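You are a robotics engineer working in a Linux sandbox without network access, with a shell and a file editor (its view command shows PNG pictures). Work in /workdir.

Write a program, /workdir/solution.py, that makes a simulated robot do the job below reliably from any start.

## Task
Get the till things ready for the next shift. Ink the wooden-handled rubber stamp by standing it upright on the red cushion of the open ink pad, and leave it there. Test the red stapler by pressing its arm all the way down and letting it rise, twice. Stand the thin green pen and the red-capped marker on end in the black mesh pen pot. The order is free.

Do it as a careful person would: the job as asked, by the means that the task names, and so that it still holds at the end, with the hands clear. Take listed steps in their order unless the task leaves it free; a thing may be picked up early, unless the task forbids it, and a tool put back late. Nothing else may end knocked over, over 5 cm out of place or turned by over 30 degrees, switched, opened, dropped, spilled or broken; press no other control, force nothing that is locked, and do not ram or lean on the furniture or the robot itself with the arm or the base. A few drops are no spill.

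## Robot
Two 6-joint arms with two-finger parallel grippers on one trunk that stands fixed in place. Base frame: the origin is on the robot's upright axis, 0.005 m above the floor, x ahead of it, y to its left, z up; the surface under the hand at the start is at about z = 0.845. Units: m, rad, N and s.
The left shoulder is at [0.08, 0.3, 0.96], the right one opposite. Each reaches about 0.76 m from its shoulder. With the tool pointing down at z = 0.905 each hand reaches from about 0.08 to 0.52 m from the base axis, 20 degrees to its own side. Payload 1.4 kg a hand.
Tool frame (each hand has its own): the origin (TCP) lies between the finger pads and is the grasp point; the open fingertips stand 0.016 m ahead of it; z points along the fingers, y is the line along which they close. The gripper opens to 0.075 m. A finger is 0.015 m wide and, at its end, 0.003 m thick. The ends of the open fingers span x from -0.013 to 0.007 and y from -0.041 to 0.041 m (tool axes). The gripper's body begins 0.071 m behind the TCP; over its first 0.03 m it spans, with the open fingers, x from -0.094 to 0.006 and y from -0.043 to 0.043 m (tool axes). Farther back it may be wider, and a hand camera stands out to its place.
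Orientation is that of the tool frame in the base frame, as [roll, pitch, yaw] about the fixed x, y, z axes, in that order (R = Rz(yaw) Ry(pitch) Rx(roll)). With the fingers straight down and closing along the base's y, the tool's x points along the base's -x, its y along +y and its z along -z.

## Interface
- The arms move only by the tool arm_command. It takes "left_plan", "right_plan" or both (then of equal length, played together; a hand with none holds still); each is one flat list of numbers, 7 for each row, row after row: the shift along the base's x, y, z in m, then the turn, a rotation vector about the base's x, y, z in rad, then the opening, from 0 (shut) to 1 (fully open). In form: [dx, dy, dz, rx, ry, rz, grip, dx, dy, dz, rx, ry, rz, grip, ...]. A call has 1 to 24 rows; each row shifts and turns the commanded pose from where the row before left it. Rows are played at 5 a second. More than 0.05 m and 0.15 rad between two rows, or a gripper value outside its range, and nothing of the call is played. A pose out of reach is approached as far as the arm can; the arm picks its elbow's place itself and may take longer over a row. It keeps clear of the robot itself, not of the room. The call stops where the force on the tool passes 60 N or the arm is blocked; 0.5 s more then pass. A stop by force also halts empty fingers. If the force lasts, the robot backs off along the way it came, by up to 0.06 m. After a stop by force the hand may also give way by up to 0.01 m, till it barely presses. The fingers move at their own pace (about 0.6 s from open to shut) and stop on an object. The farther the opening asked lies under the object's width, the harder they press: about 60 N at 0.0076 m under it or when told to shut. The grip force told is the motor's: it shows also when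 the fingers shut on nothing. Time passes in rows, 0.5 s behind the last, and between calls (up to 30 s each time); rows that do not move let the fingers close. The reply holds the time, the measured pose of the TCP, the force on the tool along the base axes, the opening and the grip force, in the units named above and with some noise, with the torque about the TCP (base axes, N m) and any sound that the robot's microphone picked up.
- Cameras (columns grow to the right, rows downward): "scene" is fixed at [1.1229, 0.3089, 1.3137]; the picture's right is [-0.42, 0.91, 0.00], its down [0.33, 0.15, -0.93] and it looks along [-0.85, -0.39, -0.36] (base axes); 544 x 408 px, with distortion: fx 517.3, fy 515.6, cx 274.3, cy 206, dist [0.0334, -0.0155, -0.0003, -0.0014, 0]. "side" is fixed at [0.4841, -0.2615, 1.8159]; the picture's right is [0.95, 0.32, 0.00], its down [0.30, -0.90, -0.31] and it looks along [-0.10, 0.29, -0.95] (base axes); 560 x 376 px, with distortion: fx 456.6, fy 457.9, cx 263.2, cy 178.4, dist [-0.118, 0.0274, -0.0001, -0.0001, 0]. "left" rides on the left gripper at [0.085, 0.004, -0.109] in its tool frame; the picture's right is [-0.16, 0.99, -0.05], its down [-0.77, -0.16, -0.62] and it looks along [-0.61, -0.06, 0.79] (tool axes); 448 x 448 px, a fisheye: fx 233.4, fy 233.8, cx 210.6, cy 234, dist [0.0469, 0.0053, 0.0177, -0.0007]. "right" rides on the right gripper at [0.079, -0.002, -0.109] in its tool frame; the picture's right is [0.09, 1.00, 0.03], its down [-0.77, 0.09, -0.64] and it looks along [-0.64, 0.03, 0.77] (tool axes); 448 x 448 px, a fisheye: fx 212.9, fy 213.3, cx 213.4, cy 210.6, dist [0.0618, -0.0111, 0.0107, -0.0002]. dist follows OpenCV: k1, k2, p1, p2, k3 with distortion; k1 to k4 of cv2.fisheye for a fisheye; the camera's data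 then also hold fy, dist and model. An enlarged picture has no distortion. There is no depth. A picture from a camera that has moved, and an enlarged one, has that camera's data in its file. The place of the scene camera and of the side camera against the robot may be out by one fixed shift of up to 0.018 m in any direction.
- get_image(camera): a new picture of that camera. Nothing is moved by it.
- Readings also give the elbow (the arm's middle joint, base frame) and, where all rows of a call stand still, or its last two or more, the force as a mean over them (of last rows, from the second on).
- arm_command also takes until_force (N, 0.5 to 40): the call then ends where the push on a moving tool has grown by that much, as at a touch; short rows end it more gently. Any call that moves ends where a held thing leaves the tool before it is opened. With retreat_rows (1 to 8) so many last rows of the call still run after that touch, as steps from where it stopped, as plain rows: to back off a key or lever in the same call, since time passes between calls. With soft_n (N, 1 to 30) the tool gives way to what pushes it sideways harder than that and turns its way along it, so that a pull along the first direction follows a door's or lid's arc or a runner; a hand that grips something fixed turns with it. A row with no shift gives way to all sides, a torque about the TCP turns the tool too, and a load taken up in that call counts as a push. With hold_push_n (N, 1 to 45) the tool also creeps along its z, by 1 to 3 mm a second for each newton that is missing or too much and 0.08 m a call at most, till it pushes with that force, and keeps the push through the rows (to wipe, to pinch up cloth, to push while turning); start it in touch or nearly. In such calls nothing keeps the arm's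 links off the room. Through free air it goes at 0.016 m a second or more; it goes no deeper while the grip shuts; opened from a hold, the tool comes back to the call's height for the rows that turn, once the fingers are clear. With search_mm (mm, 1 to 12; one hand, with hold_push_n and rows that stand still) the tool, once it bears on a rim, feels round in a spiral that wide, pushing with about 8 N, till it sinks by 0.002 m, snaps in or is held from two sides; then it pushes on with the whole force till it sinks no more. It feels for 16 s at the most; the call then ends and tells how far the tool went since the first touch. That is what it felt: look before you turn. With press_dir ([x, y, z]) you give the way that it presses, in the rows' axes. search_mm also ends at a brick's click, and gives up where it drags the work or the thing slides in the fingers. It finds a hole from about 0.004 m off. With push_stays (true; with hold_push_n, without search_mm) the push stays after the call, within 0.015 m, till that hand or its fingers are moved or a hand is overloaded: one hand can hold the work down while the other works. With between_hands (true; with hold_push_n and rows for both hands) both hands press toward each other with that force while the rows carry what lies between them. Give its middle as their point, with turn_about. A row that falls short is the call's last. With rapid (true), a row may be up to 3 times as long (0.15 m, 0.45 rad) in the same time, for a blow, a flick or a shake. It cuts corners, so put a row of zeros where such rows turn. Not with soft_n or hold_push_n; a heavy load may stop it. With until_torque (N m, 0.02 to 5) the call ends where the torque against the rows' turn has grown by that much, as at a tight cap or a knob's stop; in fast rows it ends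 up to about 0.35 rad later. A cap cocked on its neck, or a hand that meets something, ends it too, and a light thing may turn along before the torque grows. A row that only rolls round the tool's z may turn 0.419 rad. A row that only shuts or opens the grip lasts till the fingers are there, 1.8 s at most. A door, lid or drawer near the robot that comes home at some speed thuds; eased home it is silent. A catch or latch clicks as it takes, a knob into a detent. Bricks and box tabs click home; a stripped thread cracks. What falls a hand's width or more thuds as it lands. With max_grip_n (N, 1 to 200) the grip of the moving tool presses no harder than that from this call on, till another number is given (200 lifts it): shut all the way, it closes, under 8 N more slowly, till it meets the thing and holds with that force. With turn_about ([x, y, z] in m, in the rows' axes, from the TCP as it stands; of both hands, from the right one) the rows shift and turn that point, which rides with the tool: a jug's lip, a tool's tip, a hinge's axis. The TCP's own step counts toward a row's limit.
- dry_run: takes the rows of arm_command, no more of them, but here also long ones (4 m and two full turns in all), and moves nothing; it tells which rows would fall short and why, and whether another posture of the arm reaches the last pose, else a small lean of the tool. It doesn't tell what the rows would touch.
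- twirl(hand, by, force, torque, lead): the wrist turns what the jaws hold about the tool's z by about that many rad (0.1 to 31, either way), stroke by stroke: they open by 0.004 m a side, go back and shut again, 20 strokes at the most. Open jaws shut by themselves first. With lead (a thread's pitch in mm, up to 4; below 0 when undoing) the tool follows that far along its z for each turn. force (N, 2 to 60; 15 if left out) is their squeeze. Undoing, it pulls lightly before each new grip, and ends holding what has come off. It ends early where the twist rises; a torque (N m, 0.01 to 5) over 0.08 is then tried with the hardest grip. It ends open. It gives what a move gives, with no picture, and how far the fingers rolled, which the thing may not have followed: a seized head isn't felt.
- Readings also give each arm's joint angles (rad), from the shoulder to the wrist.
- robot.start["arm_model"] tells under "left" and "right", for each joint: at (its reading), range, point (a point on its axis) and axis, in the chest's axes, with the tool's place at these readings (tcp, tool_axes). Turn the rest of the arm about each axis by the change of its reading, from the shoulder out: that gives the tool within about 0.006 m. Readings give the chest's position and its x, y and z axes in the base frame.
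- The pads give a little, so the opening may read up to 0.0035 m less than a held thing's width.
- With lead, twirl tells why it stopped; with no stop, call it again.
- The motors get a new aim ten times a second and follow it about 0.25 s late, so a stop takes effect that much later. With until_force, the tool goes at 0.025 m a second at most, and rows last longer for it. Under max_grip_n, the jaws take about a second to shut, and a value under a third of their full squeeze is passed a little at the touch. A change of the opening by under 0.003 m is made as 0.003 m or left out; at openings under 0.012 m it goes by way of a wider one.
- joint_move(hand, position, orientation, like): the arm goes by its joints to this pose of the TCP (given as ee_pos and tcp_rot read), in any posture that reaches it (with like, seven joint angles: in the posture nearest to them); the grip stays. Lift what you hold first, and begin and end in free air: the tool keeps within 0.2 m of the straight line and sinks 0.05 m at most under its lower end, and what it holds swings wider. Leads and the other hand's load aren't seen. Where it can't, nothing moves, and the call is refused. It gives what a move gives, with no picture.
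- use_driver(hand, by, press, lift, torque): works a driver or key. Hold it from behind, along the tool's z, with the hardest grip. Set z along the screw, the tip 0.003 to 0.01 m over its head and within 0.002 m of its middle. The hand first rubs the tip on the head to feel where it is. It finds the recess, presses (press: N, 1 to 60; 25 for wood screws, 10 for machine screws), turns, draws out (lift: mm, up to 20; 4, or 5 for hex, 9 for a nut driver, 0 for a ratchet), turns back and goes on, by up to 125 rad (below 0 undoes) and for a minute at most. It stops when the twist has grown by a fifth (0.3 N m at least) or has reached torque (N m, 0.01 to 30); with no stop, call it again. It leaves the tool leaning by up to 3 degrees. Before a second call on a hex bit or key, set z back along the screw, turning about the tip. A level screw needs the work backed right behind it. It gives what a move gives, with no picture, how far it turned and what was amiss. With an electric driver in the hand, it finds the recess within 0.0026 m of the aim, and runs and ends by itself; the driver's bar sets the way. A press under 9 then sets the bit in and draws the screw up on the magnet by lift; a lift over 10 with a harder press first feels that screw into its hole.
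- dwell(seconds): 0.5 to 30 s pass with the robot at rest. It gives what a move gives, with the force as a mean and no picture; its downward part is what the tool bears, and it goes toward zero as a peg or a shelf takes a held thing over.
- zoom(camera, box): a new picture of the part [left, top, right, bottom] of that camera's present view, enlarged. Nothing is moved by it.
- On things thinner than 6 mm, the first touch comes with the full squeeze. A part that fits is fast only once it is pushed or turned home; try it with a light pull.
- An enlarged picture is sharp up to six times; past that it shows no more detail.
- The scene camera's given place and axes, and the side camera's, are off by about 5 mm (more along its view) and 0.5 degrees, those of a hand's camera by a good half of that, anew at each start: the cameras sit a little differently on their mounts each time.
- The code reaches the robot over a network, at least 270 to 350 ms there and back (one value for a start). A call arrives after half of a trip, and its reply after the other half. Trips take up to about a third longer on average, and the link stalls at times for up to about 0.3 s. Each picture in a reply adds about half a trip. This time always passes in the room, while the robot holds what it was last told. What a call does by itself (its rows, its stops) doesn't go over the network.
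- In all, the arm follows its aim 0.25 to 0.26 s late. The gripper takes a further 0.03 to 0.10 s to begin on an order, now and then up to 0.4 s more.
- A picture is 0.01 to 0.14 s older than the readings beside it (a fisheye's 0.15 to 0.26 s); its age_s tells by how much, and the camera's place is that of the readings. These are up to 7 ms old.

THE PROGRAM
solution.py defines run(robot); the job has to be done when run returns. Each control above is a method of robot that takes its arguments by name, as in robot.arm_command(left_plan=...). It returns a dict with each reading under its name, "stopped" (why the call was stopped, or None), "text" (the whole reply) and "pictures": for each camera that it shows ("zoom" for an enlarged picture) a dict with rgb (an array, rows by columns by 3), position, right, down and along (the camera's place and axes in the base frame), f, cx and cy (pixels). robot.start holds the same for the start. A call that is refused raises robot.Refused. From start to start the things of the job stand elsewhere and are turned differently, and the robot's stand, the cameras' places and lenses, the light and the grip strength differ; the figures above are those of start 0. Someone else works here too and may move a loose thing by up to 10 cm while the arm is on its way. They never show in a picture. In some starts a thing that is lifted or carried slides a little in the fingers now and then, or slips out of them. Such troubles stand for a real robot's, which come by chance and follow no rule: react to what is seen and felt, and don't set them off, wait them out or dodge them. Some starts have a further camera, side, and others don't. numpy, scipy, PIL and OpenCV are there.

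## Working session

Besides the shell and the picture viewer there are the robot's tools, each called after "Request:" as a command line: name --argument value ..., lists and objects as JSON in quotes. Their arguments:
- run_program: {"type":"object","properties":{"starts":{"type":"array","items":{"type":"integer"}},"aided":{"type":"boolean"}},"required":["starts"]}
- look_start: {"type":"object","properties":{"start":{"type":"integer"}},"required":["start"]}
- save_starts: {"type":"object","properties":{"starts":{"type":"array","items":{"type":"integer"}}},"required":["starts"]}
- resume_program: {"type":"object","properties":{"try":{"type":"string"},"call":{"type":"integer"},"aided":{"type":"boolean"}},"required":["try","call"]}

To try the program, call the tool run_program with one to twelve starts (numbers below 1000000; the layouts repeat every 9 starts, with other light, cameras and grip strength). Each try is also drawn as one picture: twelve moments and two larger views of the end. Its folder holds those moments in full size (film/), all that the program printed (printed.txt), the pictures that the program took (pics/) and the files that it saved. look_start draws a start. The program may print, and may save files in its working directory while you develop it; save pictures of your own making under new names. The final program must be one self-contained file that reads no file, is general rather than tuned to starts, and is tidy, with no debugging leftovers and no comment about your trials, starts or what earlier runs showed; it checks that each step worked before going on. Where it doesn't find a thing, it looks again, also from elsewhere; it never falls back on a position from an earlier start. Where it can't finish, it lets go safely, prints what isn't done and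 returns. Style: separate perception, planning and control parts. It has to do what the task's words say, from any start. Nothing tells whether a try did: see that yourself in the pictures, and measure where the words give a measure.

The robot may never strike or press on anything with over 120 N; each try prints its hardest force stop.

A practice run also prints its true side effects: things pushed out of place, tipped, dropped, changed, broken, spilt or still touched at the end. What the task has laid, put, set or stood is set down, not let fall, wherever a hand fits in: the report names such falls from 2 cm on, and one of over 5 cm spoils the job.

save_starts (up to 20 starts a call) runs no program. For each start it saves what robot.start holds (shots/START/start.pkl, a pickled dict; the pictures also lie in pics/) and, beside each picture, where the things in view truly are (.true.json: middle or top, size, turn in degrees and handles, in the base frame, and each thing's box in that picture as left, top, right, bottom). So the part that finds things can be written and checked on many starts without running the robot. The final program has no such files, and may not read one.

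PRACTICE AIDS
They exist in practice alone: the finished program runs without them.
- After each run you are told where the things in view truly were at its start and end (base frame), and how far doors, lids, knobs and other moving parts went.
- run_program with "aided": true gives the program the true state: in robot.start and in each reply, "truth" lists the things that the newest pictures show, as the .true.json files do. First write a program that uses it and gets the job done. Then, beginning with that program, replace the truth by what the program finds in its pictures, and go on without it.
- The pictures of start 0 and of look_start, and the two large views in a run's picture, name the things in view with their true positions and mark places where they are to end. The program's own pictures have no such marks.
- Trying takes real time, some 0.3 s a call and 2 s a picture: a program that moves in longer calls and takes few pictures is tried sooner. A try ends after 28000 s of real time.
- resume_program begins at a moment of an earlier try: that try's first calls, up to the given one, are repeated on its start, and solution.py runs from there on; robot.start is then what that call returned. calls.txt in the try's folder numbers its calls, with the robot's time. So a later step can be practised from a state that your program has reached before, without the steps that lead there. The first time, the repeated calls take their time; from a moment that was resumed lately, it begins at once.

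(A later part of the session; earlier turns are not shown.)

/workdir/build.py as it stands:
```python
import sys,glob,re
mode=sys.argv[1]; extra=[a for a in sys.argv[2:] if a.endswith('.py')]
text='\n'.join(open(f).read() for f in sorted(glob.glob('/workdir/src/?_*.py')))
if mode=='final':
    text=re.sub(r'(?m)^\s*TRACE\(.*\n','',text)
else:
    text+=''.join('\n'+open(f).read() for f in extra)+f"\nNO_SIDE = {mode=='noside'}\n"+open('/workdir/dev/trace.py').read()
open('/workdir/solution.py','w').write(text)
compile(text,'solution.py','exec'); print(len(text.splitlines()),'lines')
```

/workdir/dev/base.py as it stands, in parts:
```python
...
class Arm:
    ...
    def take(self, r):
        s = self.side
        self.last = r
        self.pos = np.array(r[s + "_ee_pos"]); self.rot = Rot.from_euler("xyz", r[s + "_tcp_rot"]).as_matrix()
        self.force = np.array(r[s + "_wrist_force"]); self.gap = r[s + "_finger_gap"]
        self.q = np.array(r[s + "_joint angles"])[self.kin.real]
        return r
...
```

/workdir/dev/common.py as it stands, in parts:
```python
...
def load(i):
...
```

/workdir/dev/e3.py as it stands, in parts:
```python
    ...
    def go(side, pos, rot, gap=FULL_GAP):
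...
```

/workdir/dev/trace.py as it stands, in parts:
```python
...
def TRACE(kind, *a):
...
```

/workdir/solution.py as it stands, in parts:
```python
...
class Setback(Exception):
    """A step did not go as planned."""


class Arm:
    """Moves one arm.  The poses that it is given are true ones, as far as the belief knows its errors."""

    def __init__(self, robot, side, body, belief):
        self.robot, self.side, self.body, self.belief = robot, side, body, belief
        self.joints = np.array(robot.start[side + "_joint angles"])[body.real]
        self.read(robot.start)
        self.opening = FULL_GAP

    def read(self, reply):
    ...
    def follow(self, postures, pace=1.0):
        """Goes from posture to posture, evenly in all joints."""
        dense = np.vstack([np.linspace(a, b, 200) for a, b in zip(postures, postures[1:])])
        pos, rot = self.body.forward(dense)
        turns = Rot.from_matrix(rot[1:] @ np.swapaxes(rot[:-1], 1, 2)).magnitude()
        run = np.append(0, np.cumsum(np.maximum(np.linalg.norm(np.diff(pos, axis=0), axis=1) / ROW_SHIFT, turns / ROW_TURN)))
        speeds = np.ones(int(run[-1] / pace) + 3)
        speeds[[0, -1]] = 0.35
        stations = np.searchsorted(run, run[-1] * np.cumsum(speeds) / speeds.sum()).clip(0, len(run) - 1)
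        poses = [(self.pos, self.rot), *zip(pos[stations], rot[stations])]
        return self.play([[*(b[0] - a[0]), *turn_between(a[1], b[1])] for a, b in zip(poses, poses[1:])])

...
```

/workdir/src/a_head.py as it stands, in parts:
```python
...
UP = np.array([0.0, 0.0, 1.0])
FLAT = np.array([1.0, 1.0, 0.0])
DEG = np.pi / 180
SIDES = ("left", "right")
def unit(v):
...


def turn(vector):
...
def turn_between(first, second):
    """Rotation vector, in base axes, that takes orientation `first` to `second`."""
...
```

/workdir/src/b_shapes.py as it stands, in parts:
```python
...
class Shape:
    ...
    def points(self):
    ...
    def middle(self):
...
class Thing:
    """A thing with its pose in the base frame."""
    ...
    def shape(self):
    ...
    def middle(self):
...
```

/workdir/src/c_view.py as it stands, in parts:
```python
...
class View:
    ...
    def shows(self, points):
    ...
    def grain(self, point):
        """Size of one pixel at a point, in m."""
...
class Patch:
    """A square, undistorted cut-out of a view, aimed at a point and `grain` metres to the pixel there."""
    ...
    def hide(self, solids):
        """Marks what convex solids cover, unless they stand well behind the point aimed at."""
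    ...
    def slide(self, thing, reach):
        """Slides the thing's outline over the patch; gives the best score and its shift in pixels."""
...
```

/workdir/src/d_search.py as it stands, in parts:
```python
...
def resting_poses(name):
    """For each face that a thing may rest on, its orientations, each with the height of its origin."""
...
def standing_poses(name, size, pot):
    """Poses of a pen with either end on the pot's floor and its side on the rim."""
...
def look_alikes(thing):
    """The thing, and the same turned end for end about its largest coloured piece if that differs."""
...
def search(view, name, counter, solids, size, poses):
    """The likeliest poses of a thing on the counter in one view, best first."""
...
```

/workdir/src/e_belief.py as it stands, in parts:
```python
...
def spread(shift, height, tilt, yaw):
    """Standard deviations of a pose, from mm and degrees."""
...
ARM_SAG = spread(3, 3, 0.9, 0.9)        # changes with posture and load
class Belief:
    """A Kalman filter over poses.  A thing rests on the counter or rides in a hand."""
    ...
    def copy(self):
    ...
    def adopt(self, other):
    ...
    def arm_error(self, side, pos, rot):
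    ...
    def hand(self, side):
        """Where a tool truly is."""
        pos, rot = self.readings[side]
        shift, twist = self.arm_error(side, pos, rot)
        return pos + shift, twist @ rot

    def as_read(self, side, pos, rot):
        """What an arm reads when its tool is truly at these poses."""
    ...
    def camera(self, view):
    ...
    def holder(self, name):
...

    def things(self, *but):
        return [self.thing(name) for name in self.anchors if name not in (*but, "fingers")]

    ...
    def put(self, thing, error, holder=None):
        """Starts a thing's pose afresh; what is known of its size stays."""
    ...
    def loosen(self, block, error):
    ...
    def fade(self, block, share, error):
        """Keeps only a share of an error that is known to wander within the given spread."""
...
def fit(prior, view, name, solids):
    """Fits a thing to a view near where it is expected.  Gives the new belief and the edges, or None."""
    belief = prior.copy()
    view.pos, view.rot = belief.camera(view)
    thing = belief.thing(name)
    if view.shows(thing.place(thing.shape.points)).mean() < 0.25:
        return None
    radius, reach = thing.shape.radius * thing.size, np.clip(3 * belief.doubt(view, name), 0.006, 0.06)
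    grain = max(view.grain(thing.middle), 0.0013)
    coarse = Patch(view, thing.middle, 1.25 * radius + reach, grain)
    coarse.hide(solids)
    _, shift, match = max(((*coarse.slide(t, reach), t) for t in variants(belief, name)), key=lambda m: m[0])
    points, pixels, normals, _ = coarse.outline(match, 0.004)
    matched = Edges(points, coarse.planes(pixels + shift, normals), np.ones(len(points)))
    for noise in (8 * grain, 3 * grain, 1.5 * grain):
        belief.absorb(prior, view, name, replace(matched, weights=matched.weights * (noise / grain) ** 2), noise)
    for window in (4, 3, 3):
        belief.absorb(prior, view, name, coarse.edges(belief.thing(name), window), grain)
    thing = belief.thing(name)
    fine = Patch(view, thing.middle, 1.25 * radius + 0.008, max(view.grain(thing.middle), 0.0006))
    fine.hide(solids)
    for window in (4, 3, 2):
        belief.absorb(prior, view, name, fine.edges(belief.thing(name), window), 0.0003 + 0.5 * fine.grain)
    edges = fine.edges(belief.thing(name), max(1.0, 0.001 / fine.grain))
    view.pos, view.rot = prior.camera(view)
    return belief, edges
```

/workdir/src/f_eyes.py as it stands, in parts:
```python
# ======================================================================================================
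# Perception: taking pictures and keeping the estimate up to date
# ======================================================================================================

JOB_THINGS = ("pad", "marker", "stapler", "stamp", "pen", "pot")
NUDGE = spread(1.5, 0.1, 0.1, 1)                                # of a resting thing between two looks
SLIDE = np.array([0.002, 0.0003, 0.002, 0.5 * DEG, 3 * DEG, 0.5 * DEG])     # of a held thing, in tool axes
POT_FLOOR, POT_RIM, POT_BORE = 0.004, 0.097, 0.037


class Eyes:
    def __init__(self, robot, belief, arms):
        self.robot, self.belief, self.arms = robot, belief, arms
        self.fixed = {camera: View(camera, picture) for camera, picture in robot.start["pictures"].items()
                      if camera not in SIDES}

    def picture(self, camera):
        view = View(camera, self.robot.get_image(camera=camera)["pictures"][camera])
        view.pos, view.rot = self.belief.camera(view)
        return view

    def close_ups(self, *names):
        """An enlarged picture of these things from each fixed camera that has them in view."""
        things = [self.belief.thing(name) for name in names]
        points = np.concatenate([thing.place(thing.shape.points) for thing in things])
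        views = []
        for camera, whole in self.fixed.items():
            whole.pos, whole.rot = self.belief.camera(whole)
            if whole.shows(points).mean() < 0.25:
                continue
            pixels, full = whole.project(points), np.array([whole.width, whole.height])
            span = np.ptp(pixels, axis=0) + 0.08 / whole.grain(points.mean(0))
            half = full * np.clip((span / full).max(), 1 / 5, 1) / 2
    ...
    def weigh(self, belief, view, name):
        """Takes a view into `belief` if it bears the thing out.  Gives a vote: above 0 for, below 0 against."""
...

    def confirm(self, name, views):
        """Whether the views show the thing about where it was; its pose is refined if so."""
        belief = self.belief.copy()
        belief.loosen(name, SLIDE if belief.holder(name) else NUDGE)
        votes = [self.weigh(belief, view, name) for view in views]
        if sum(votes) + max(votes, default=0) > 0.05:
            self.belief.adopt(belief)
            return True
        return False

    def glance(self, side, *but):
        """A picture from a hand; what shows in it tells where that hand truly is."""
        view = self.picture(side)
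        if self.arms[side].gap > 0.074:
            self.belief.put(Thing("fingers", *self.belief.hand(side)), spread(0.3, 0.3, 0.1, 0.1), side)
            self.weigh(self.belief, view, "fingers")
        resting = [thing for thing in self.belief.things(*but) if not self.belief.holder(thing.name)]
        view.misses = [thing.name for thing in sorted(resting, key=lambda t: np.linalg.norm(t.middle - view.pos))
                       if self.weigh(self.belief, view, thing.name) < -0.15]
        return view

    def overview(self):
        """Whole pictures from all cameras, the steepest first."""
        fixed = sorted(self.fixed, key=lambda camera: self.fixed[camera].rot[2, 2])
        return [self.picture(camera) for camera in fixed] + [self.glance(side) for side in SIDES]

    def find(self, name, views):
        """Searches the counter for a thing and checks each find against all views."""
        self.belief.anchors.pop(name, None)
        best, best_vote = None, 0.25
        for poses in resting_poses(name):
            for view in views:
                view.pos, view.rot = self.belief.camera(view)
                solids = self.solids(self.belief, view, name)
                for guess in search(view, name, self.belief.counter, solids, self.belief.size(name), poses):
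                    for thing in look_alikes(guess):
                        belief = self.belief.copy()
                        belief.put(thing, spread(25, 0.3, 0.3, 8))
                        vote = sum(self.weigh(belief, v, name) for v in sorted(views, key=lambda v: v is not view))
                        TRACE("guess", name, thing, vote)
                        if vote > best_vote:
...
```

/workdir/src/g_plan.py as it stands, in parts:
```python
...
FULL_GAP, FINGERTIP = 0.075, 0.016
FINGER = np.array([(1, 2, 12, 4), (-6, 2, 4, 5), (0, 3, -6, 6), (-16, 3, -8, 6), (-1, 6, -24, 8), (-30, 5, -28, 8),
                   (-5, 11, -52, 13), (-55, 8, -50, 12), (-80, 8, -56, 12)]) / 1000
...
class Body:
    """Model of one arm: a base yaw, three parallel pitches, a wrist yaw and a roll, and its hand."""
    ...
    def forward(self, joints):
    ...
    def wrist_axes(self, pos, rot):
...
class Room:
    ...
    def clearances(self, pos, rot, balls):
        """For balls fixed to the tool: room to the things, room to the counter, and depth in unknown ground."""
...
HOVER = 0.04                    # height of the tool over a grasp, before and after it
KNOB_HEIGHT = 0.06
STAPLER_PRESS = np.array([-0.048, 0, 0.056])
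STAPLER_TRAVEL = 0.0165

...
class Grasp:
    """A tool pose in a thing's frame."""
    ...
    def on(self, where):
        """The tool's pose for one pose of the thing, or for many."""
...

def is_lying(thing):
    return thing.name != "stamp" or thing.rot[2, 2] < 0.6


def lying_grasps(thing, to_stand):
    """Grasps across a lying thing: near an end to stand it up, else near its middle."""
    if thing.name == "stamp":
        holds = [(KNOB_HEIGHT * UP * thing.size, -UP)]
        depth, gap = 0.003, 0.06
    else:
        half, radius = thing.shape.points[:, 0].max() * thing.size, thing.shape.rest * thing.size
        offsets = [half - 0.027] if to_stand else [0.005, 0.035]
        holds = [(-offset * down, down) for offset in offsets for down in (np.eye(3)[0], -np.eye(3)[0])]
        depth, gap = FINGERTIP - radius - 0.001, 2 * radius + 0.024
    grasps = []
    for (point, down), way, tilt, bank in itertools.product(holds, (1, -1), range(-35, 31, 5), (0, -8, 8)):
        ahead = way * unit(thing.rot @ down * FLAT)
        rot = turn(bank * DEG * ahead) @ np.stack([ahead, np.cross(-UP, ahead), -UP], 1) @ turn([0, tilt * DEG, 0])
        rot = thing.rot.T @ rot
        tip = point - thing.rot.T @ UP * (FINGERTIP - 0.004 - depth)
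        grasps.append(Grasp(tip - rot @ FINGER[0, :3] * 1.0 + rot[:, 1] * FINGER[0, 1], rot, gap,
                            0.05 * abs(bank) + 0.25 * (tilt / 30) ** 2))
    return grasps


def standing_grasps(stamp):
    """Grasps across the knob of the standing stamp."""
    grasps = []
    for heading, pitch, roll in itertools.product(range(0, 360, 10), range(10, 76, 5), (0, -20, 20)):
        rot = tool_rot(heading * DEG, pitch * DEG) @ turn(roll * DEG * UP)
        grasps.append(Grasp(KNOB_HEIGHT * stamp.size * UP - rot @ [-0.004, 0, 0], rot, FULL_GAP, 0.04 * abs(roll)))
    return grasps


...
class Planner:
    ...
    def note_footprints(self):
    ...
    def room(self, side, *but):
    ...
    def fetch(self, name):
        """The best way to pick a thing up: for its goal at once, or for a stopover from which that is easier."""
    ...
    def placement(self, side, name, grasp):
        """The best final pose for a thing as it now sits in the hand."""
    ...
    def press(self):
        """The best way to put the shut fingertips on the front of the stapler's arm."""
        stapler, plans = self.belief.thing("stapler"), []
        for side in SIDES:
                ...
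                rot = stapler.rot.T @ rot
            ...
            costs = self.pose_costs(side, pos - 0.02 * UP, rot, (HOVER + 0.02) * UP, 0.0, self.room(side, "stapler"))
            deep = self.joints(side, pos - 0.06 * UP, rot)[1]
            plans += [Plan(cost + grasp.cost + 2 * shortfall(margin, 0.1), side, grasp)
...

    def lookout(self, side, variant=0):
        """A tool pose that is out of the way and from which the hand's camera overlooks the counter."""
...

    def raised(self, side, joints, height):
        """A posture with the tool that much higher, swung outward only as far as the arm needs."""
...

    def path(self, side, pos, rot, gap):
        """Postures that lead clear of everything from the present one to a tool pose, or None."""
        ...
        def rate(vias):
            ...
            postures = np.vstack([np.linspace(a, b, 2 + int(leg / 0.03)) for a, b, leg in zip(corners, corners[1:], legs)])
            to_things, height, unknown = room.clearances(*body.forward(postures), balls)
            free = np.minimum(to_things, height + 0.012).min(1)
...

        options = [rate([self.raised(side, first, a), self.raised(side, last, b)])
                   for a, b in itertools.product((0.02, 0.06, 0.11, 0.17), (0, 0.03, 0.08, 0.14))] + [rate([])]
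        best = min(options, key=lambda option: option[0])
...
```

View /workdir/dev/v/r.png

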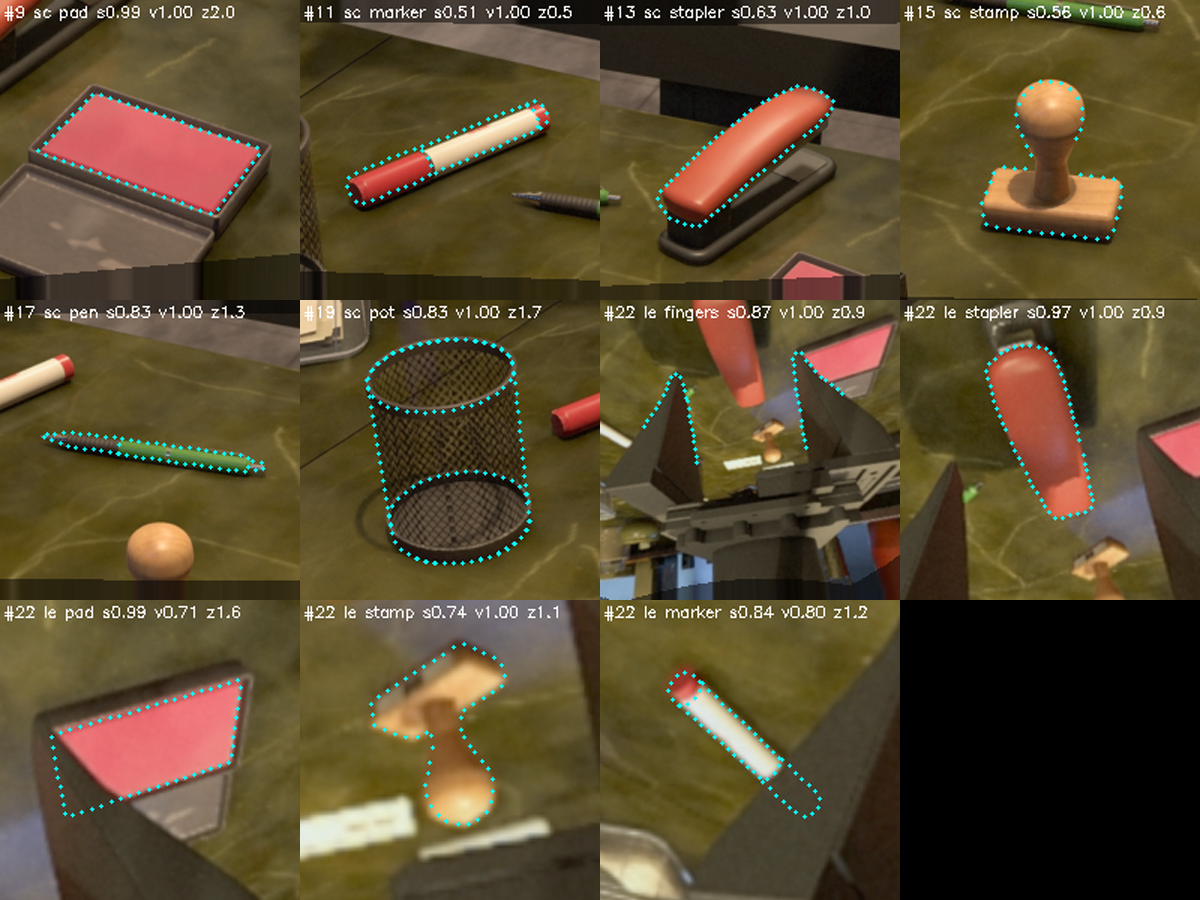

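```bash
cd /workdir && cat > src/h_arm.py <<'EOF'

# ======================================================================================================
# Control
# ======================================================================================================

ROWS = 24
ROW_SHIFT, ROW_TURN = 0.03, 0.11
FEEL_STEP = 0.003
HARDEST_PUSH = 50.0


class Setback(Exception):
    """A step did not go as planned."""


class Arm:
    """Moves one arm.  The poses that it is given are true ones, as far as the belief knows its errors."""

    def __init__(self, robot, side, body, belief):
        self.robot, self.side, self.body, self.belief = robot, side, body, belief
        self.joints = np.array(robot.start[side + "_joint angles"])[body.real]
        self.opening = FULL_GAP
        self.read(robot.start)

    def read(self, reply):
        side = self.side
        joints = np.array(reply[side + "_joint angles"])[self.body.real]
        self.belief.fade(side + " sag", np.exp(-np.linalg.norm(joints - self.joints) / 1.5), ARM_SAG)
        self.joints, self.gap = joints, reply[side + "_finger_gap"]
        self.force, self.pos = np.array(reply[side + "_wrist_force"]), np.array(reply[side + "_ee_pos"])
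        self.rot = Rot.from_euler("xyz", reply[side + "_tcp_rot"]).as_matrix()
        self.belief.readings[side] = self.pos, self.rot

    def play(self, steps, **options):
        """Plays rows of shift and turn."""
        rows = [[*step, self.opening / FULL_GAP] for step in steps]
        for first in range(0, len(rows), ROWS):
            plan = {self.side + "_plan": [float(value) for row in rows[first:first + ROWS] for value in row]}
            reply = self.robot.arm_command(**plan, **options)
            self.read(reply)
            if reply["stopped"]:
                raise Setback(reply["stopped"])

    def grip(self, opening, force=40):
        self.opening = min(opening, FULL_GAP)
        self.play([np.zeros(6)] * 2, max_grip_n=force)

    def follow(self, postures, pace):
        """Goes from posture to posture, evenly in all joints."""
        pos, rot = self.body.forward(np.vstack([np.linspace(a, b, 300) for a, b in zip(postures, postures[1:])]))
        shifts = np.linalg.norm(np.diff(pos, axis=0), axis=1)
        turns = Rot.from_matrix(rot[1:] @ np.swapaxes(rot[:-1], 1, 2)).magnitude()
        run = np.append(0, np.cumsum(np.maximum(shifts / ROW_SHIFT, turns / ROW_TURN)))
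        speeds = np.ones(int(run[-1] / pace) + 3)
        speeds[[0, -1]] = 0.35
        stations = np.searchsorted(run, run[-1] * np.cumsum(speeds) / speeds.sum()).clip(0, len(run) - 1)
        poses = [(self.pos, self.rot), *zip(pos[stations], rot[stations])]
        self.play([[*(b[0] - a[0]), *turn_between(a[1], b[1])] for a, b in zip(poses, poses[1:])])

    def shift(self, way, twist=(0, 0, 0), stride=0.012):
        count = 1 + int(max(np.linalg.norm(way) / stride, np.linalg.norm(twist) / ROW_TURN))
        self.play([np.append(way, twist) / count] * count)

    def error(self, pos, rot):
        """The shift and the turn that are left to a pose."""
        pos, rot = self.belief.as_read(self.side, pos, rot)
        return pos - self.pos, turn_between(self.rot, rot)

    def move(self, pos, rot, tolerance=0.002):
        """Goes straight to a pose in free air, and makes up for what the soft joints fall short."""
        for _ in range(4):
            way, twist = self.error(pos, rot)
            if np.linalg.norm(way) < tolerance and np.linalg.norm(twist) < 12 * tolerance:
                return
            self.shift(way, twist)

    def touch(self, pos, rot, way, beyond):
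        """Goes along `way` to a pose and at most that far past it, till the tool stops following.

        Gives how far past the pose that was (below 0: short of it), or None if nothing was met.
        """
        lag, stalls = 0.0, 0
        for _ in range(60):
            error, twist = self.error(pos, rot)
            left, before = error @ way, self.pos
            if stalls == 2:
                self.shift(-lag * way)
                return -left
            if left < -beyond and not stalls:
                return None
            step = FEEL_STEP if lag else np.clip(left - 0.007, FEEL_STEP, 0.014)
            steer = 0.0 if lag else 0.7
            self.shift(step * way + steer * (error - left * way), steer * twist, stride=0.008)
            went = (self.pos - before) @ way
            TRACE("step", left * 1000, step * 1000, went * 1000, (error - left * way) * 1000, self.force)
            lag = lag + step - went if went < 0.6 * step else 0.0
            stalls = stalls + 1 if went < 0.3 * FEEL_STEP else 0
        raise Setback("the arm does not follow")

    def press(self, travel):
        """Pushes down what the tool touches until it has given about `travel` and gives no more; then lets it up.

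        Tells whether it got there.
        """
        top, pushed, home = self.pos[2], 0.0, False
        while not home and pushed < 0.2 and np.linalg.norm(self.force) < HARDEST_PUSH:
            height = self.pos[2]
            step = 0.012 if top - height > 0.7 * travel or np.linalg.norm(self.force) > 30 else 0.024
            self.shift(-step * UP)
            pushed += step
            TRACE("press", pushed * 1000, (top - self.pos[2]) * 1000, self.force)
            home = top - height > 0.9 * travel and height - self.pos[2] < 0.0 * step
        gave = top - self.pos[2]
        self.shift((pushed + 0.02) * UP, stride=0.02)
        return home or gave > 1.2 * travel
EOF
cat > src/i_job.py <<'EOF'

# ======================================================================================================
# The job
# ======================================================================================================

CHORES = {"stapler": "pressing the stapler twice", "stamp": "standing the stamp on the ink pad",
          "pen": "standing the pen in the pot", "marker": "standing the marker in the pot"}
GOALS = {"stamp": "pad", "pen": "pot", "marker": "pot"}
WIDTHS = {"stamp": 0.03, "pen": 0.009, "marker": 0.0175}
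MOST_SETBACKS = 6


class Job:
    def __init__(self, robot):
        start = robot.start
        bodies = {side: Body(start, side) for side in SIDES}
        counter = np.mean([start[side + "_ee_pos"][2] for side in SIDES]) - 0.038
        self.belief = Belief(list(start["pictures"]), counter, {side: bodies[side].wrist_axes for side in SIDES})
        self.arms = {side: Arm(robot, side, bodies[side], self.belief) for side in SIDES}
        self.eyes, self.planner = Eyes(robot, self.belief, self.arms), Planner(self.belief, self.arms)
        self.troubles = (Setback, robot.Refused)
        self.setbacks = dict.fromkeys(CHORES, 0)
        self.presses = 0

    # ---- getting about and looking

    def travel(self, side, pos, rot):
        arm = self.arms[side]
        way, twist = arm.error(pos, rot)
        if np.linalg.norm(way) < 0.012 and np.linalg.norm(twist) < 0.1:
            return
        postures = self.planner.path(side, pos, rot, arm.gap)
        if postures is None:
            raise Setback(f"no clear way for the {side} hand")
        arm.follow(postures, 0.6 if self.belief.load(side) else 1.0)
        if np.linalg.norm(arm.error(pos, rot)[0]) > 0.04:
            raise Setback(f"the {side} hand did not arrive")

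    def stand_back(self, sides=SIDES, variant=0):
        for side in sides:
            self.travel(side, *self.planner.lookout(side, variant))
            if self.arms[side].opening < FULL_GAP:
                self.arms[side].grip(FULL_GAP)

    def survey(self):
        """Looks over the whole counter, from further lookouts while something is not found."""
        missing = list(JOB_THINGS)
        for variant in range(3):
            self.stand_back(variant=variant)
            views = self.eyes.overview()
            missing = [name for name in missing if not self.eyes.locate(name, views)]
            if not missing:
                break
        for name in missing:
            print(f"The {name} is not to be seen.")
            self.belief.forget(name)
        self.planner.note_footprints()

    def recheck(self, side, name):
        """Looks at a thing again from where the hand is.  Tells whether it is still about where it was."""
        before = self.belief.thing(name)
        view = self.eyes.glance(side, name)
        for other in [name, *view.misses]:
            seen = self.eyes.confirm(other, [view, *self.eyes.close_ups(other)])
            if not (seen or self.eyes.find(other, self.eyes.overview(other))) and other == name:
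                raise Setback(f"the {name} is out of sight")
        now = self.belief.thing(name)
        moved = np.linalg.norm(now.place(now.shape.points) - before.place(now.shape.points), axis=1).max()
        TRACE("recheck", name, moved)
        return moved < 0.012

    def approach(self, plan, name, heights):
        """Comes down over a thing in stages.  Tells whether it has stayed in its place."""
        arm = self.arms[plan.side]
        self.stand_back([side for side in SIDES if side != plan.side])
        for height in heights:
            pos, rot = plan.grasp.on(self.belief.thing(name))
            if height < HOVER:
                arm.move(pos + height * UP, rot)
            else:
                self.travel(plan.side, *self.planner.above(plan.side, pos, rot, height))
            if not self.recheck(plan.side, name):
                print(f"The {name} has been moved.")
                return False
            if arm.opening != plan.grasp.gap:
                arm.grip(plan.grasp.gap)
        return True

    def rise(self, side, height):
        pos, rot = self.belief.hand(side)
        self.arms[side].move(*self.planner.above(side, pos, rot, height), tolerance=0.008)

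    # ---- the stapler

    def test_stapler(self):
        plan = self.planner.press()
        if plan is None:
            raise Setback("the stapler is out of reach")
        if not self.approach(plan, "stapler", (0.09, HOVER, 0.015)):
            raise Setback("the stapler has been moved")
        arm = self.arms[plan.side]
        while self.presses < 2:
            stapler = self.belief.thing("stapler")
            depth = arm.touch(*plan.grasp.on(stapler), -UP, 0.01)
            TRACE("stapler touched", depth)
            if depth is None or depth < -0.012:
                raise Setback("the stapler's arm was not felt where it was seen")
            if not arm.press(STAPLER_TRAVEL * stapler.size):
                raise Setback("the stapler's arm did not go all the way down")
            self.presses += 1
            if not self.recheck(plan.side, "stapler"):
                raise Setback("the stapler has shifted")
        self.rise(plan.side, HOVER)

    # ---- picking up and setting down

    def holds(self, side, name):
        return -0.006 < self.arms[side].gap - WIDTHS[name] * self.belief.size(name) < 0.004

    def pick(self, plan, name):
        side, arm, lying = plan.side, self.arms[plan.side], is_lying(self.belief.thing(name))
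        if not self.approach(plan, name, (0.09, HOVER, 0.024)):
            raise Setback(f"the {name} has been moved")
        pos, rot = plan.grasp.on(self.belief.thing(name))
        depth = arm.touch(pos, rot, -UP, 0.01 if lying else -0.0015)
        TRACE("down at grasp", name, depth)
        if depth is not None and depth < -0.007:
            raise Setback(f"the fingers met something over the {name}")
        if not self.recheck(side, name):
            raise Setback(f"the {name} has been moved")
        thing = self.belief.thing(name)
        arm.grip(0)
        TRACE("gripped", name, arm.gap)
        if not self.holds(side, name):
            arm.grip(plan.grasp.gap)
            raise Setback(f"the fingers missed the {name}")
        self.eyes.note_grasp(side, thing)
        self.rise(side, 0.025)

    def check_load(self, side, name):
        """Feels and looks how a thing sits in the fingers; gives that as a grasp."""
        if not self.holds(side, name):
            raise Setback(f"the {name} has slipped from the fingers")
        seen = self.eyes.confirm(name, [self.eyes.glance(side), *self.eyes.close_ups(name)])
        TRACE("load", name, seen, self.arms[side].gap)
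        if not seen:
            raise Setback(f"the {name} does not show in the fingers as expected")
        return self.planner.present_grasp(side, name)

    def carry(self, plan, name):
        """Takes the held thing to just over where it is to go; gives that place and the grasp."""
        side, arm = plan.side, self.arms[plan.side]
        for _ in range(5):
            grasp = self.check_load(side, name)
            place = plan.stopover or self.planner.placement(side, name, grasp)
            if place is None:
                raise Setback(f"the {name} cannot be put in its place as it is held")
            pos, rot = grasp.on(place)
            way, twist = arm.error(pos + place.lift, rot)
            if np.linalg.norm(way) < 0.015 and np.linalg.norm(twist) < 0.12:
                arm.move(pos + place.lift, rot)
                return place, grasp
            self.travel(side, pos + place.lift, rot)
            if plan.stopover is None:
                self.recheck(side, GOALS[name])
        raise Setback(f"the {name} did not come to rest over its place")

    def set_down(self, plan, name, place, grasp):
        side, arm = plan.side, self.arms[plan.side]
        pos, rot = grasp.on(place)
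        depth = arm.touch(pos, rot, -unit(place.lift), 0.01)
        TRACE("down at place", name, depth)
        short = depth is not None and depth < -0.009
        if short or (plan.stopover is None and not self.recheck(side, GOALS[name])):
            arm.move(pos + place.lift, rot, tolerance=0.005)
            return False
        self.let_go(side, name, grasp.gap)
        return True

    def let_go(self, side, name, gap):
        arm, thing = self.arms[side], self.belief.thing(name)
        arm.grip(arm.gap + 0.007)
        self.eyes.note_release(thing)
        arm.grip(gap)
        pos, rot = self.belief.hand(side)
        arm.move(*self.planner.above(side, pos - 0.025 * rot[:, 2], rot, 0.035), tolerance=0.008)

    def put_away(self, plan, name):
        TRACE("plan", name, plan.cost, plan.side, plan.grasp.pos, plan.stopover and plan.stopover.pos)
        self.pick(plan, name)
        if not any(self.set_down(plan, name, *self.carry(plan, name)) for _ in range(3)):
            raise Setback(f"the {name} does not go down in its place")

    def free_hands(self):
        """Sets down what a hand still holds, and lifts both hands off whatever they are at."""
        for side, arm in self.arms.items():
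            name = self.belief.load(side)
            if name and arm.gap > 0.004:
                grasp = self.planner.present_grasp(side, name)
                place = self.planner.refuge(side, name, grasp)
                pos, rot = grasp.on(place)
                self.travel(side, pos + place.lift, rot)
                arm.touch(pos, rot, -UP, 0.04)
                self.let_go(side, name, grasp.gap)
            elif name:
                self.belief.forget(name)
            if self.belief.hand(side)[0][2] < self.belief.counter + 0.1:
                self.rise(side, 0.05)

    # ---- the whole

    def is_done(self, name):
        if name == "stapler":
            return self.presses >= 2
        if not self.belief.knows(name, GOALS[name]):
            return False
        thing, goal = self.belief.thing(name), self.belief.thing(GOALS[name])
        return on_cushion(thing, goal) if name == "stamp" else in_pot(thing, goal)

    def next_step(self):
        """Does one more step of the job.  Tells whether there was any left to try."""
        left = [name for name in CHORES if not self.is_done(name) and self.setbacks[name] < MOST_SETBACKS]
        if not left:
            return False
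        name = min(left, key=lambda name: self.setbacks[name] // 2)
        try:
            if not self.belief.knows(name, GOALS.get(name, name)):
                raise Setback(f"not all that is needed for {CHORES[name]} was found")
            if name == "stapler":
                self.test_stapler()
            else:
                plan = self.planner.fetch(name)
                if plan is None:
                    raise Setback(f"no hand gets at the {name}")
                self.put_away(plan, name)
            self.setbacks[name] += 0.5
        except self.troubles as trouble:
            print(f"Setback in {CHORES[name]}: {trouble}")
            self.setbacks[name] += 1
            self.free_hands()
        self.survey()
        return True

    def run(self):
        try:
            self.free_hands()
            self.survey()
            while self.next_step():
                pass
        except self.troubles as trouble:
            print(f"Giving up: {trouble}")
        undone = [words for name, words in CHORES.items() if not self.is_done(name)]
        print("Not done: " + "; ".join(undone) + "." if undone else "All done.")


def run(robot):
    Job(robot).run()
EOF
python - <<'EOF'
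import re
def sub(f,a,b):
    s=open(f).read(); assert s.count(a)==1,(f,a,s.count(a)); open(f,'w').write(s.replace(a,b))
sub('src/e_belief.py','''    def things(self, *but):''','''    def load(self, side):
        return next((thing.name for thing in self.things() if self.holder(thing.name) == side), None)

    def knows(self, *names):
        return all(name in self.anchors for name in names)

    def forget(self, name):
        self.anchors.pop(name, None)

    def things(self, *but):''')
sub('src/e_belief.py','max(1.0, 0.001 / fine.grain)','max(1.0, 0.0015 / fine.grain)')
s=open('src/f_eyes.py').read()
s=s[:s.index('    def confirm(')]+'''    def confirm(self, name, views):
        """Whether the views show the thing where it was or close by; its pose is brought up to date if so."""
        options = []
        for doubt, handicap in zip((SLIDE, SLIP) if self.belief.holder(name) else (NUDGE, SHOVE), (0, 0.05)):
            belief = self.belief.copy()
            belief.loosen(name, doubt)
            votes = [self.weigh(belief, view, name) for view in views]
            options.append((sum(votes) + max(votes) - handicap * (2 + np.count_nonzero(votes)), belief))
        score, belief = max(options, key=lambda option: option[0])
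        TRACE("confirm", name, *(float(option[0]) for option in options))
        if score > 0.05:
            self.belief.adopt(belief)
        return score > 0.05

    def glance(self, side, *but):
        """A picture from a hand; what shows in it tells where that hand truly is."""
        view = self.picture(side)
        if self.arms[side].gap > 0.074:
            self.belief.put(Thing("fingers", *self.belief.hand(side)), spread(0.3, 0.3, 0.1, 0.1), side)
            self.weigh(self.belief, view, "fingers")
        resting = [thing for thing in self.belief.things(*but)
                   if not self.belief.holder(thing.name) and not stands_on_end(thing)]
        view.misses = [thing.name for thing in sorted(resting, key=lambda t: np.linalg.norm(t.middle - view.pos))
                       if self.weigh(self.belief, view, thing.name) < -0.15]
        return view

    def overview(self, *but):
        """Whole pictures from all cameras, the steepest first."""
        fixed = sorted(self.fixed, key=lambda camera: self.fixed[camera].rot[2, 2])
        return [self.picture(camera) for camera in fixed] + [self.glance(side, *but) for side in SIDES]

    def find(self, name, views):
        """Searches the counter for a thing and checks each find against all views."""
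        best, best_vote = None, 0.25
        for poses, view in itertools.product(resting_poses(name), views):
            view.pos, view.rot = self.belief.camera(view)
            solids = self.solids(self.belief, view, name)
            for guess in search(view, name, self.belief.counter, solids, self.belief.size(name), poses):
                for thing in look_alikes(guess):
                    belief = self.belief.copy()
                    belief.put(thing, spread(25, 0.3, 0.3, 8))
                    vote = sum(self.weigh(belief, v, name) for v in sorted(views, key=lambda v: v is not view))
                    TRACE("guess", name, thing, vote)
                    if vote > best_vote:
                        best, best_vote = belief, vote
            if best_vote > 0.6:
                break
        if best is not None:
            self.belief.adopt(best)
        return best is not None

    def find_in_pot(self, name, views):
        """Looks for a pen that stands in the pot, leaning on its rim."""
        pot, size = self.belief.thing("pot"), self.belief.size(name)
        tries = standing_poses(name, size, pot)
        scores = []
        for view in views:
            view.pos, view.rot = self.belief.camera(view)
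            aim = pot.place([0, 0, 0.065])
            if view.shows(aim):
                patch = Patch(view, aim, 0.1, max(view.grain(aim), 0.0018))
                patch.hide(self.solids(self.belief, view, name))
                scores.append([patch.slide(thing, 0.003)[0] for thing in tries])
        if not scores:
            return False
        scores = np.array(scores)
        best = scores.sum(0).argmax()
        TRACE("in pot", name, tries[best], scores[:, best], views)
        if scores[:, best].max() < 0.5:
            return False
        self.belief.put(tries[best], spread(3, 2, 3, 3))
        return True

    def locate(self, name, views):
        """Finds a thing by whatever means, beginning with where it was last."""
        potted = self.belief.knows(name, "pot") and stands_on_end(self.belief.thing(name))
        if potted and self.find_in_pot(name, views[-2:] + self.close_ups("pot", name)):
            return True
        if self.belief.knows(name) and not potted and self.confirm(name, views):
            return True
        if self.find(name, views):
            return True
        may_be_potted = not potted and name in PENS and self.belief.knows("pot")
        return may_be_potted and self.find_in_pot(name, views[-2:] + self.close_ups("pot"))

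    def note_grasp(self, side, thing):
        """The thing now rides in a hand, whose fingers have drawn it to their middle."""
        pos, rot = self.belief.hand(side)
        axis = thing.rot[:, 2 if thing.name == "stamp" else 0]
        pinch = thing.pos + axis * ((pos - thing.pos) @ axis)
        off = rot[:, 1] * ((pinch - pos) @ rot[:, 1])
        twist = turn(np.cross(rot[:, 1], axis) * (axis @ rot[:, 1]) * (thing.name in PENS))
        TRACE("grasp", off * 1000, axis @ rot[:, 1] / DEG, (pinch - pos) @ rot * 1000)
        self.belief.put(replace(thing, pos=pinch - off + twist @ (thing.pos - pinch), rot=twist @ thing.rot),
                        spread(1, 1, 2, 2), side)

    def note_release(self, thing):
        """The thing now rests where the hand had it."""
        if thing.name in PENS and not stands_on_end(thing):
            height = self.belief.counter + thing.shape.rest * thing.size
            thing = replace(thing, pos=thing.pos * FLAT + height * UP, rot=turn(thing.yaw * UP))
        elif thing.name == "stamp" and not is_lying(thing):
            thing = replace(thing, rot=turn(thing.yaw * UP))
        self.belief.put(thing, spread(4, 2, 1.5, 3))
'''
s=s.replace('''JOB_THINGS = ("pad", "marker", "stapler", "stamp", "pen", "pot")
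NUDGE = spread(1.5, 0.1, 0.1, 1)                                # of a resting thing between two looks
SLIDE = np.array([0.002, 0.0003, 0.002, 0.5 * DEG, 3 * DEG, 0.5 * DEG])     # of a held thing, in tool axes
POT_FLOOR, POT_RIM, POT_BORE = 0.004, 0.097, 0.037
''','''JOB_THINGS = ("pad", "marker", "stapler", "stamp", "pen", "pot")
PENS = ("pen", "marker")
POT_FLOOR, POT_RIM, POT_BORE = 0.004, 0.097, 0.037

# How far a thing may move between two looks, usually and at worst: at rest, and in the fingers (tool axes).
NUDGE, SHOVE = spread(1.5, 0.1, 0.1, 1), spread(18, 0.1, 0.1, 6)
SLIDE = np.array([0.002, 0.0003, 0.002, 0.5 * DEG, 2 * DEG, 0.5 * DEG])
SLIP = np.array([0.008, 0.0003, 0.008, 0.5 * DEG, 12 * DEG, 0.5 * DEG])


def is_lying(thing):
    return thing.name != "stamp" or thing.rot[2, 2] < 0.6


def stands_on_end(thing):
    return thing.name in PENS and abs(thing.rot[2, 0]) > 0.6


def in_pot(pen, pot):
    return stands_on_end(pen) and np.linalg.norm((pen.pos - pot.pos) * FLAT) < POT_BORE


def on_cushion(stamp, pad):
    """Whether the stamp stands upright with its whole face inside the cushion's edge."""
    corners = stamp.place([(x, y, 0) for x in (-0.029, 0.029) for y in (-0.014, 0.014)])
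    inside = np.abs((corners - pad.pos) @ pad.rot)[:, :2] < np.array([0.05, 0.031]) * pad.size
    return stamp.rot[2, 2] > np.cos(8 * DEG) and inside.all()
''')
open('src/f_eyes.py','w').write(s)
sub('src/g_plan.py','''def is_lying(thing):
    return thing.name != "stamp" or thing.rot[2, 2] < 0.6


''','''def working_gap(thing):
    """How far the fingers open to take a thing or to let it go."""
    return FULL_GAP if thing.name == "stamp" else 2 * thing.shape.rest + 0.024


''')
s=open('src/g_plan.py').read()
a=s.index('def lying_grasps'); b=s.index('def standing_grasps')
s=s[:a]+'''def lying_grasps(thing, to_stand):
    """Grasps across a lying thing, with the fingertips on the counter: near an end to stand it up."""
    if thing.name == "stamp":
        holds, height = [(KNOB_HEIGHT * UP * thing.size, -UP)], 0.015
    else:
        offsets = [thing.shape.points[:, 0].max() * thing.size - 0.027] if to_stand else [0.005, 0.035]
        holds = [(-offset * down, down) for offset in offsets for down in (np.eye(3)[0], -np.eye(3)[0])]
        height = thing.shape.rest * thing.size
    grasps, (tip_x, _, tip_z, tip_radius) = [], FINGER[0]
    for (point, down), way, tilt, bank in itertools.product(holds, (1, -1), range(-35, 31, 5), (0, -8, 8)):
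        ahead = way * unit(thing.rot @ down * FLAT)
        upright = np.stack([ahead, np.cross(ahead, UP), -UP], 1)
        rot = thing.rot.T @ turn(bank * DEG * ahead) @ upright @ turn([0, tilt * DEG, 0])
        tip = point + thing.rot.T @ UP * (tip_radius - height)
        cost = 0.08 * abs(bank) + 0.25 * (tilt / 30) ** 2
        grasps.append(Grasp(tip - rot @ [tip_x, 0, tip_z], rot, working_gap(thing), cost))
    return grasps


'''+s[b:]
a=s.index('    def raised('); b=s.index('    def path(')
s=s[:a]+'''    def above(self, side, pos, rot, height):
        """A tool pose that much higher, swung outward only as far as the arm needs."""
        body = self.arms[side].body
        rots = turn(np.outer(-np.arange(0, 60, 2) * DEG, body.wrist_axes(pos, rot)[:, 0])) @ rot
        margin = self.joints(side, pos + height * UP, rots)[1]
        return pos + height * UP, rots[np.minimum(margin, 0.03).argmax()]

    def present_grasp(self, side, name):
        thing, (pos, rot) = self.belief.thing(name), self.belief.hand(side)
        return Grasp((pos - thing.pos) @ thing.rot, thing.rot.T @ rot, working_gap(thing))

'''+s[b:]
s=s.replace('''        options = [rate([self.raised(side, first, a), self.raised(side, last, b)])
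                   for a, b in itertools.product((0.02, 0.06, 0.11, 0.17), (0, 0.03, 0.08, 0.14))] + [rate([])]''','''        ups, downs = ([np.clip(self.joints(side, *self.above(side, *end, height))[0], *limits) for height in heights]
                      for end, heights in (((hand_pos, hand_rot), (0.02, 0.06, 0.11, 0.17)), ((pos, rot), (0, 0.03, 0.08, 0.14))))
        options = [rate(vias) for vias in [(), *itertools.product(ups, downs)]]''')
s=s.replace('''            to_things, height, unknown = room.clearances(*body.forward(postures), balls)''','''            to_things, height, unknown = room.clearances(*self.belief.as_true(side, *body.forward(postures)), balls)''')
s=s.replace("STAPLER_PRESS = np.array([-0.048, 0, 0.056])\nSTAPLER_TRAVEL = 0.0165","STAPLER_PRESS = np.array([-0.053, 0, 0.056])\nSTAPLER_TRAVEL = 0.018")
s=s.replace("deep = self.joints(side, pos - 0.06 * UP, rot)[1]","deep = self.joints(side, pos - 0.15 * UP, rot)[1]")
open('src/g_plan.py','w').write(s)
sub('src/e_belief.py','''        pos, rot = self.readings[side]
        shift, twist = self.arm_error(side, pos, rot)
        return pos + shift, twist @ rot
''','''        return self.as_true(side, *self.readings[side])

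    def as_true(self, side, pos, rot):
        shift, twist = self.arm_error(side, pos, rot)
        return pos + shift, twist @ rot
''')
EOF
cat > dev/ed.py <<'EOF'
def sub(f,a,b):
    import glob
    f=glob.glob('/workdir/src/'+f+'_*.py')[0] if len(f)==1 else f
    s=open(f).read(); assert s.count(a)==1,(f,a,s.count(a)); open(f,'w').write(s.replace(a,b))
def between(f,a,b,new):
    import glob
    f=glob.glob('/workdir/src/'+f+'_*.py')[0] if len(f)==1 else f
    s=open(f).read(); assert s.count(a)==1,(f,a,s.count(a)); i=s.index(a); j=s.index(b,i+1) if b else len(s); open(f,'w').write(s[:i]+new+s[j:])
EOF
python build.py dev
```

```text
1745 lines
```

Request:
run_program --starts '[0]' --aided true

```text
start 0: the program ran to its end; ended at 427 s after 330 calls; force stops 0; side effects: none; picture: runs/009_start0/film.png
truly, at the start (base frame, m): rubber stamp middle [0.62, 0.058, 0.884], turned -76.0 degrees; ink pad top [0.53, 0.216, 0.859], turned -105.0 degrees; pen middle [0.455, -0.028, 0.85], turned -82.0 degrees; pen pot middle [0.613, -0.167, 0.894], turned -99.0 degrees; stapler arm middle [0.42, 0.125, 0.889], turned to -0.0 degrees (shut 0.0, open 9.0); marker pen middle [0.447, -0.15, 0.854], turned -22.0 degrees; front blue clip middle [0.378, -0.41, 0.9], turned to 160.0 degrees (shut 0.0, open 160.0); ink pad middle [0.565, 0.207, 0.853], turned -105.0 degrees; stapler middle [0.419, 0.125, 0.862], turned -21.0 degrees; stapled receipt bundle middle [0.505, -0.442, 0.86], turned -138.0 degrees; clear plastic box middle [0.457, -0.489, 0.886], turned -135.0 degrees; back blue clip middle [0.536, -0.568, 0.9], turned to 160.0 degrees (shut 0.0, open 160.0); binder clip middle [0.735, 0.024, 0.86], turned -10.0 degrees
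truly, at the end (base frame, m): rubber stamp middle [0.535, 0.213, 0.898], turned -105.0 degrees; ink pad top [0.53, 0.216, 0.859], turned -105.0 degrees; pen middle [0.634, -0.172, 0.916], turned -1.0 degrees; pen pot middle [0.613, -0.167, 0.894], turned -99.0 degrees; stapler arm middle [0.421, 0.125, 0.889], turned to -0.0 degrees (shut 0.0, open 9.0); marker pen middle [0.597, -0.169, 0.916], turned -53.0 degrees; stapler middle [0.419, 0.125, 0.862], turned -21.0 degrees; front blue clip middle [0.378, -0.41, 0.9], turned to 160.0 degrees (shut 0.0, open 160.0); ink pad middle [0.565, 0.207, 0.853], turned -105.0 degrees; stapled receipt bundle middle [0.505, -0.442, 0.86], turned -138.0 degrees; clear plastic box middle [0.457, -0.489, 0.886], turned -135.0 degrees
truly, parts that move: stapler arm turns from 0 (shut) to 9 (open) degrees: -0 at the start, -0 to 9 on the way, -0 at the end; front blue clip turns from 0 (shut) to 160 (open) degrees: 160 at the start, 160 to 160 on the way, 160 at the end; back blue clip turns from 0 (shut) to 160 (open) degrees: 160 at the start, 160 to 160 on the way, 160 at the end; printer feed button slides from 0 (shut) to 3 (open) mm: -0 at the start, -0 to -0 on the way, -0 at the end; left bar cupboard door turns from 0 (shut) to 108 (open) degrees: 0 at the start, 0 to 0 on the way, 0 at the end
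 [ 0.089  0.077 -0.993] [0.437 0.493 0.824 0.344] err [-10.5  -3.5   4. ] yaw 93.9
    fit #323 si stapler s0.98 v1.00 z0.5 vote 0.48 size 1.050 err [ 4.  -3.3  9.4] yaw -0.0
    fit #324 sc stapler s0.91 v1.00 z1.5 vote 0.41 size 1.049 err [ 4.  -3.9  9.6] yaw 0.0
    fit #325 le stapler s0.98 v1.00 z0.5 vote 0.48 size 1.049 err [ 4.2 -3.9  9.6] yaw -0.0
    fit #326 ri stapler s0.80 v1.00 z0.2 vote 0.30 size 1.049 err [ 4.2 -3.9  9.6] yaw 0.0
    fit #323 si stapler s0.98 v1.00 z0.1 vote 0.48 size 1.050 err [ 3.8 -3.1  9.4] yaw 0.0
    fit #324 sc stapler s0.91 v1.00 z1.6 vote 0.41 size 1.049 err [ 3.9 -3.9  9.6] yaw 0.1
    fit #325 le stapler s0.98 v1.00 z0.6 vote 0.48 size 1.049 err [ 4.2 -3.9  9.6] yaw 0.0
    fit #326 ri stapler s0.80 v1.00 z0.2 vote 0.30 size 1.049 err [ 4.2 -3.9  9.6] yaw 0.0
[328 t417] confirm stapler 2.1622 1.8623
    fit #323 si stamp s0.79 v1.00 z0.5 vote 0.29 size 0.986 err [-1.2 -2.5  5.4] yaw -0.0
    fit #324 sc stamp s0.66 v1.00 z0.7 vote 0.16 size 0.987 err [-1.2 -3.   5.4] yaw -0.1
    fit #325 le stamp s0.81 v1.00 z0.2 vote 0.31 size 0.987 err [-1.2 -3.   5.4] yaw 0.1
    fit #326 ri stamp s0.64 v1.00 z0.5 vote 0.14 size 0.987 err [-1.2 -3.1  5.4] yaw -0.1
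    fit #323 si stamp s0.86 v1.00 z0.5 vote 0.36 size 0.986 err [-0.5 -0.5  5.3] yaw 1.1
    fit #324 sc stamp s0.61 v1.00 z1.8 vote 0.11 size 0.986 err [-0.9 -2.5  5.5] yaw 0.7
    fit #325 le stamp s0.81 v1.00 z0.5 vote 0.31 size 0.987 err [-0.9 -2.8  5.5] yaw 0.8
    fit #326 ri stamp s0.62 v1.00 z0.5 vote 0.12 size 0.987 err [-1.  -2.8  5.5] yaw 0.4
[328 t417] confirm stamp 1.2175 0.9625
   in pot pen [ 0.633 -0.167  0.919] [0.326 0.    0.945] [0.315 0.23  0.721 0.902] err [-1.   4.7  3. ] yaw 1.0
    fit #323 si pot s0.70 v0.93 z0.3 vote 0.18 size 0.982 err [-2.6 -0.8  4.1] yaw -0.0
    fit #324 sc pot s0.91 v0.83 z0.2 vote 0.34 size 0.982 err [-2.8 -0.8  4.1] yaw 0.0
    fit #325 le pot s0.90 v0.38 z0.2 vote 0.15 size 0.982 err [-2.7 -0.8  4.1] yaw 0.0
    fit #326 ri pot s0.61 v0.67 z0.1 vote 0.07 size 0.982 err [-2.7 -0.8  4.1] yaw -0.0
    fit #323 si pot s0.69 v0.94 z0.2 vote 0.18 size 0.982 err [-2.6 -1.   4.1] yaw 0.0
    fit #324 sc pot s0.91 v0.82 z0.3 vote 0.34 size 0.982 err [-2.8 -0.9  4.1] yaw 0.0
    fit #325 le pot s0.91 v0.38 z0.2 vote 0.15 size 0.982 err [-2.7 -0.9  4.1] yaw 0.0
    fit #326 ri pot s0.61 v0.67 z0.1 vote 0.08 size 0.982 err [-2.7 -0.9  4.1] yaw -0.0
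[330 t417] confirm pot 1.0861 0.7841
All done.
cpu 97 calls 330 robot time 417.0
```

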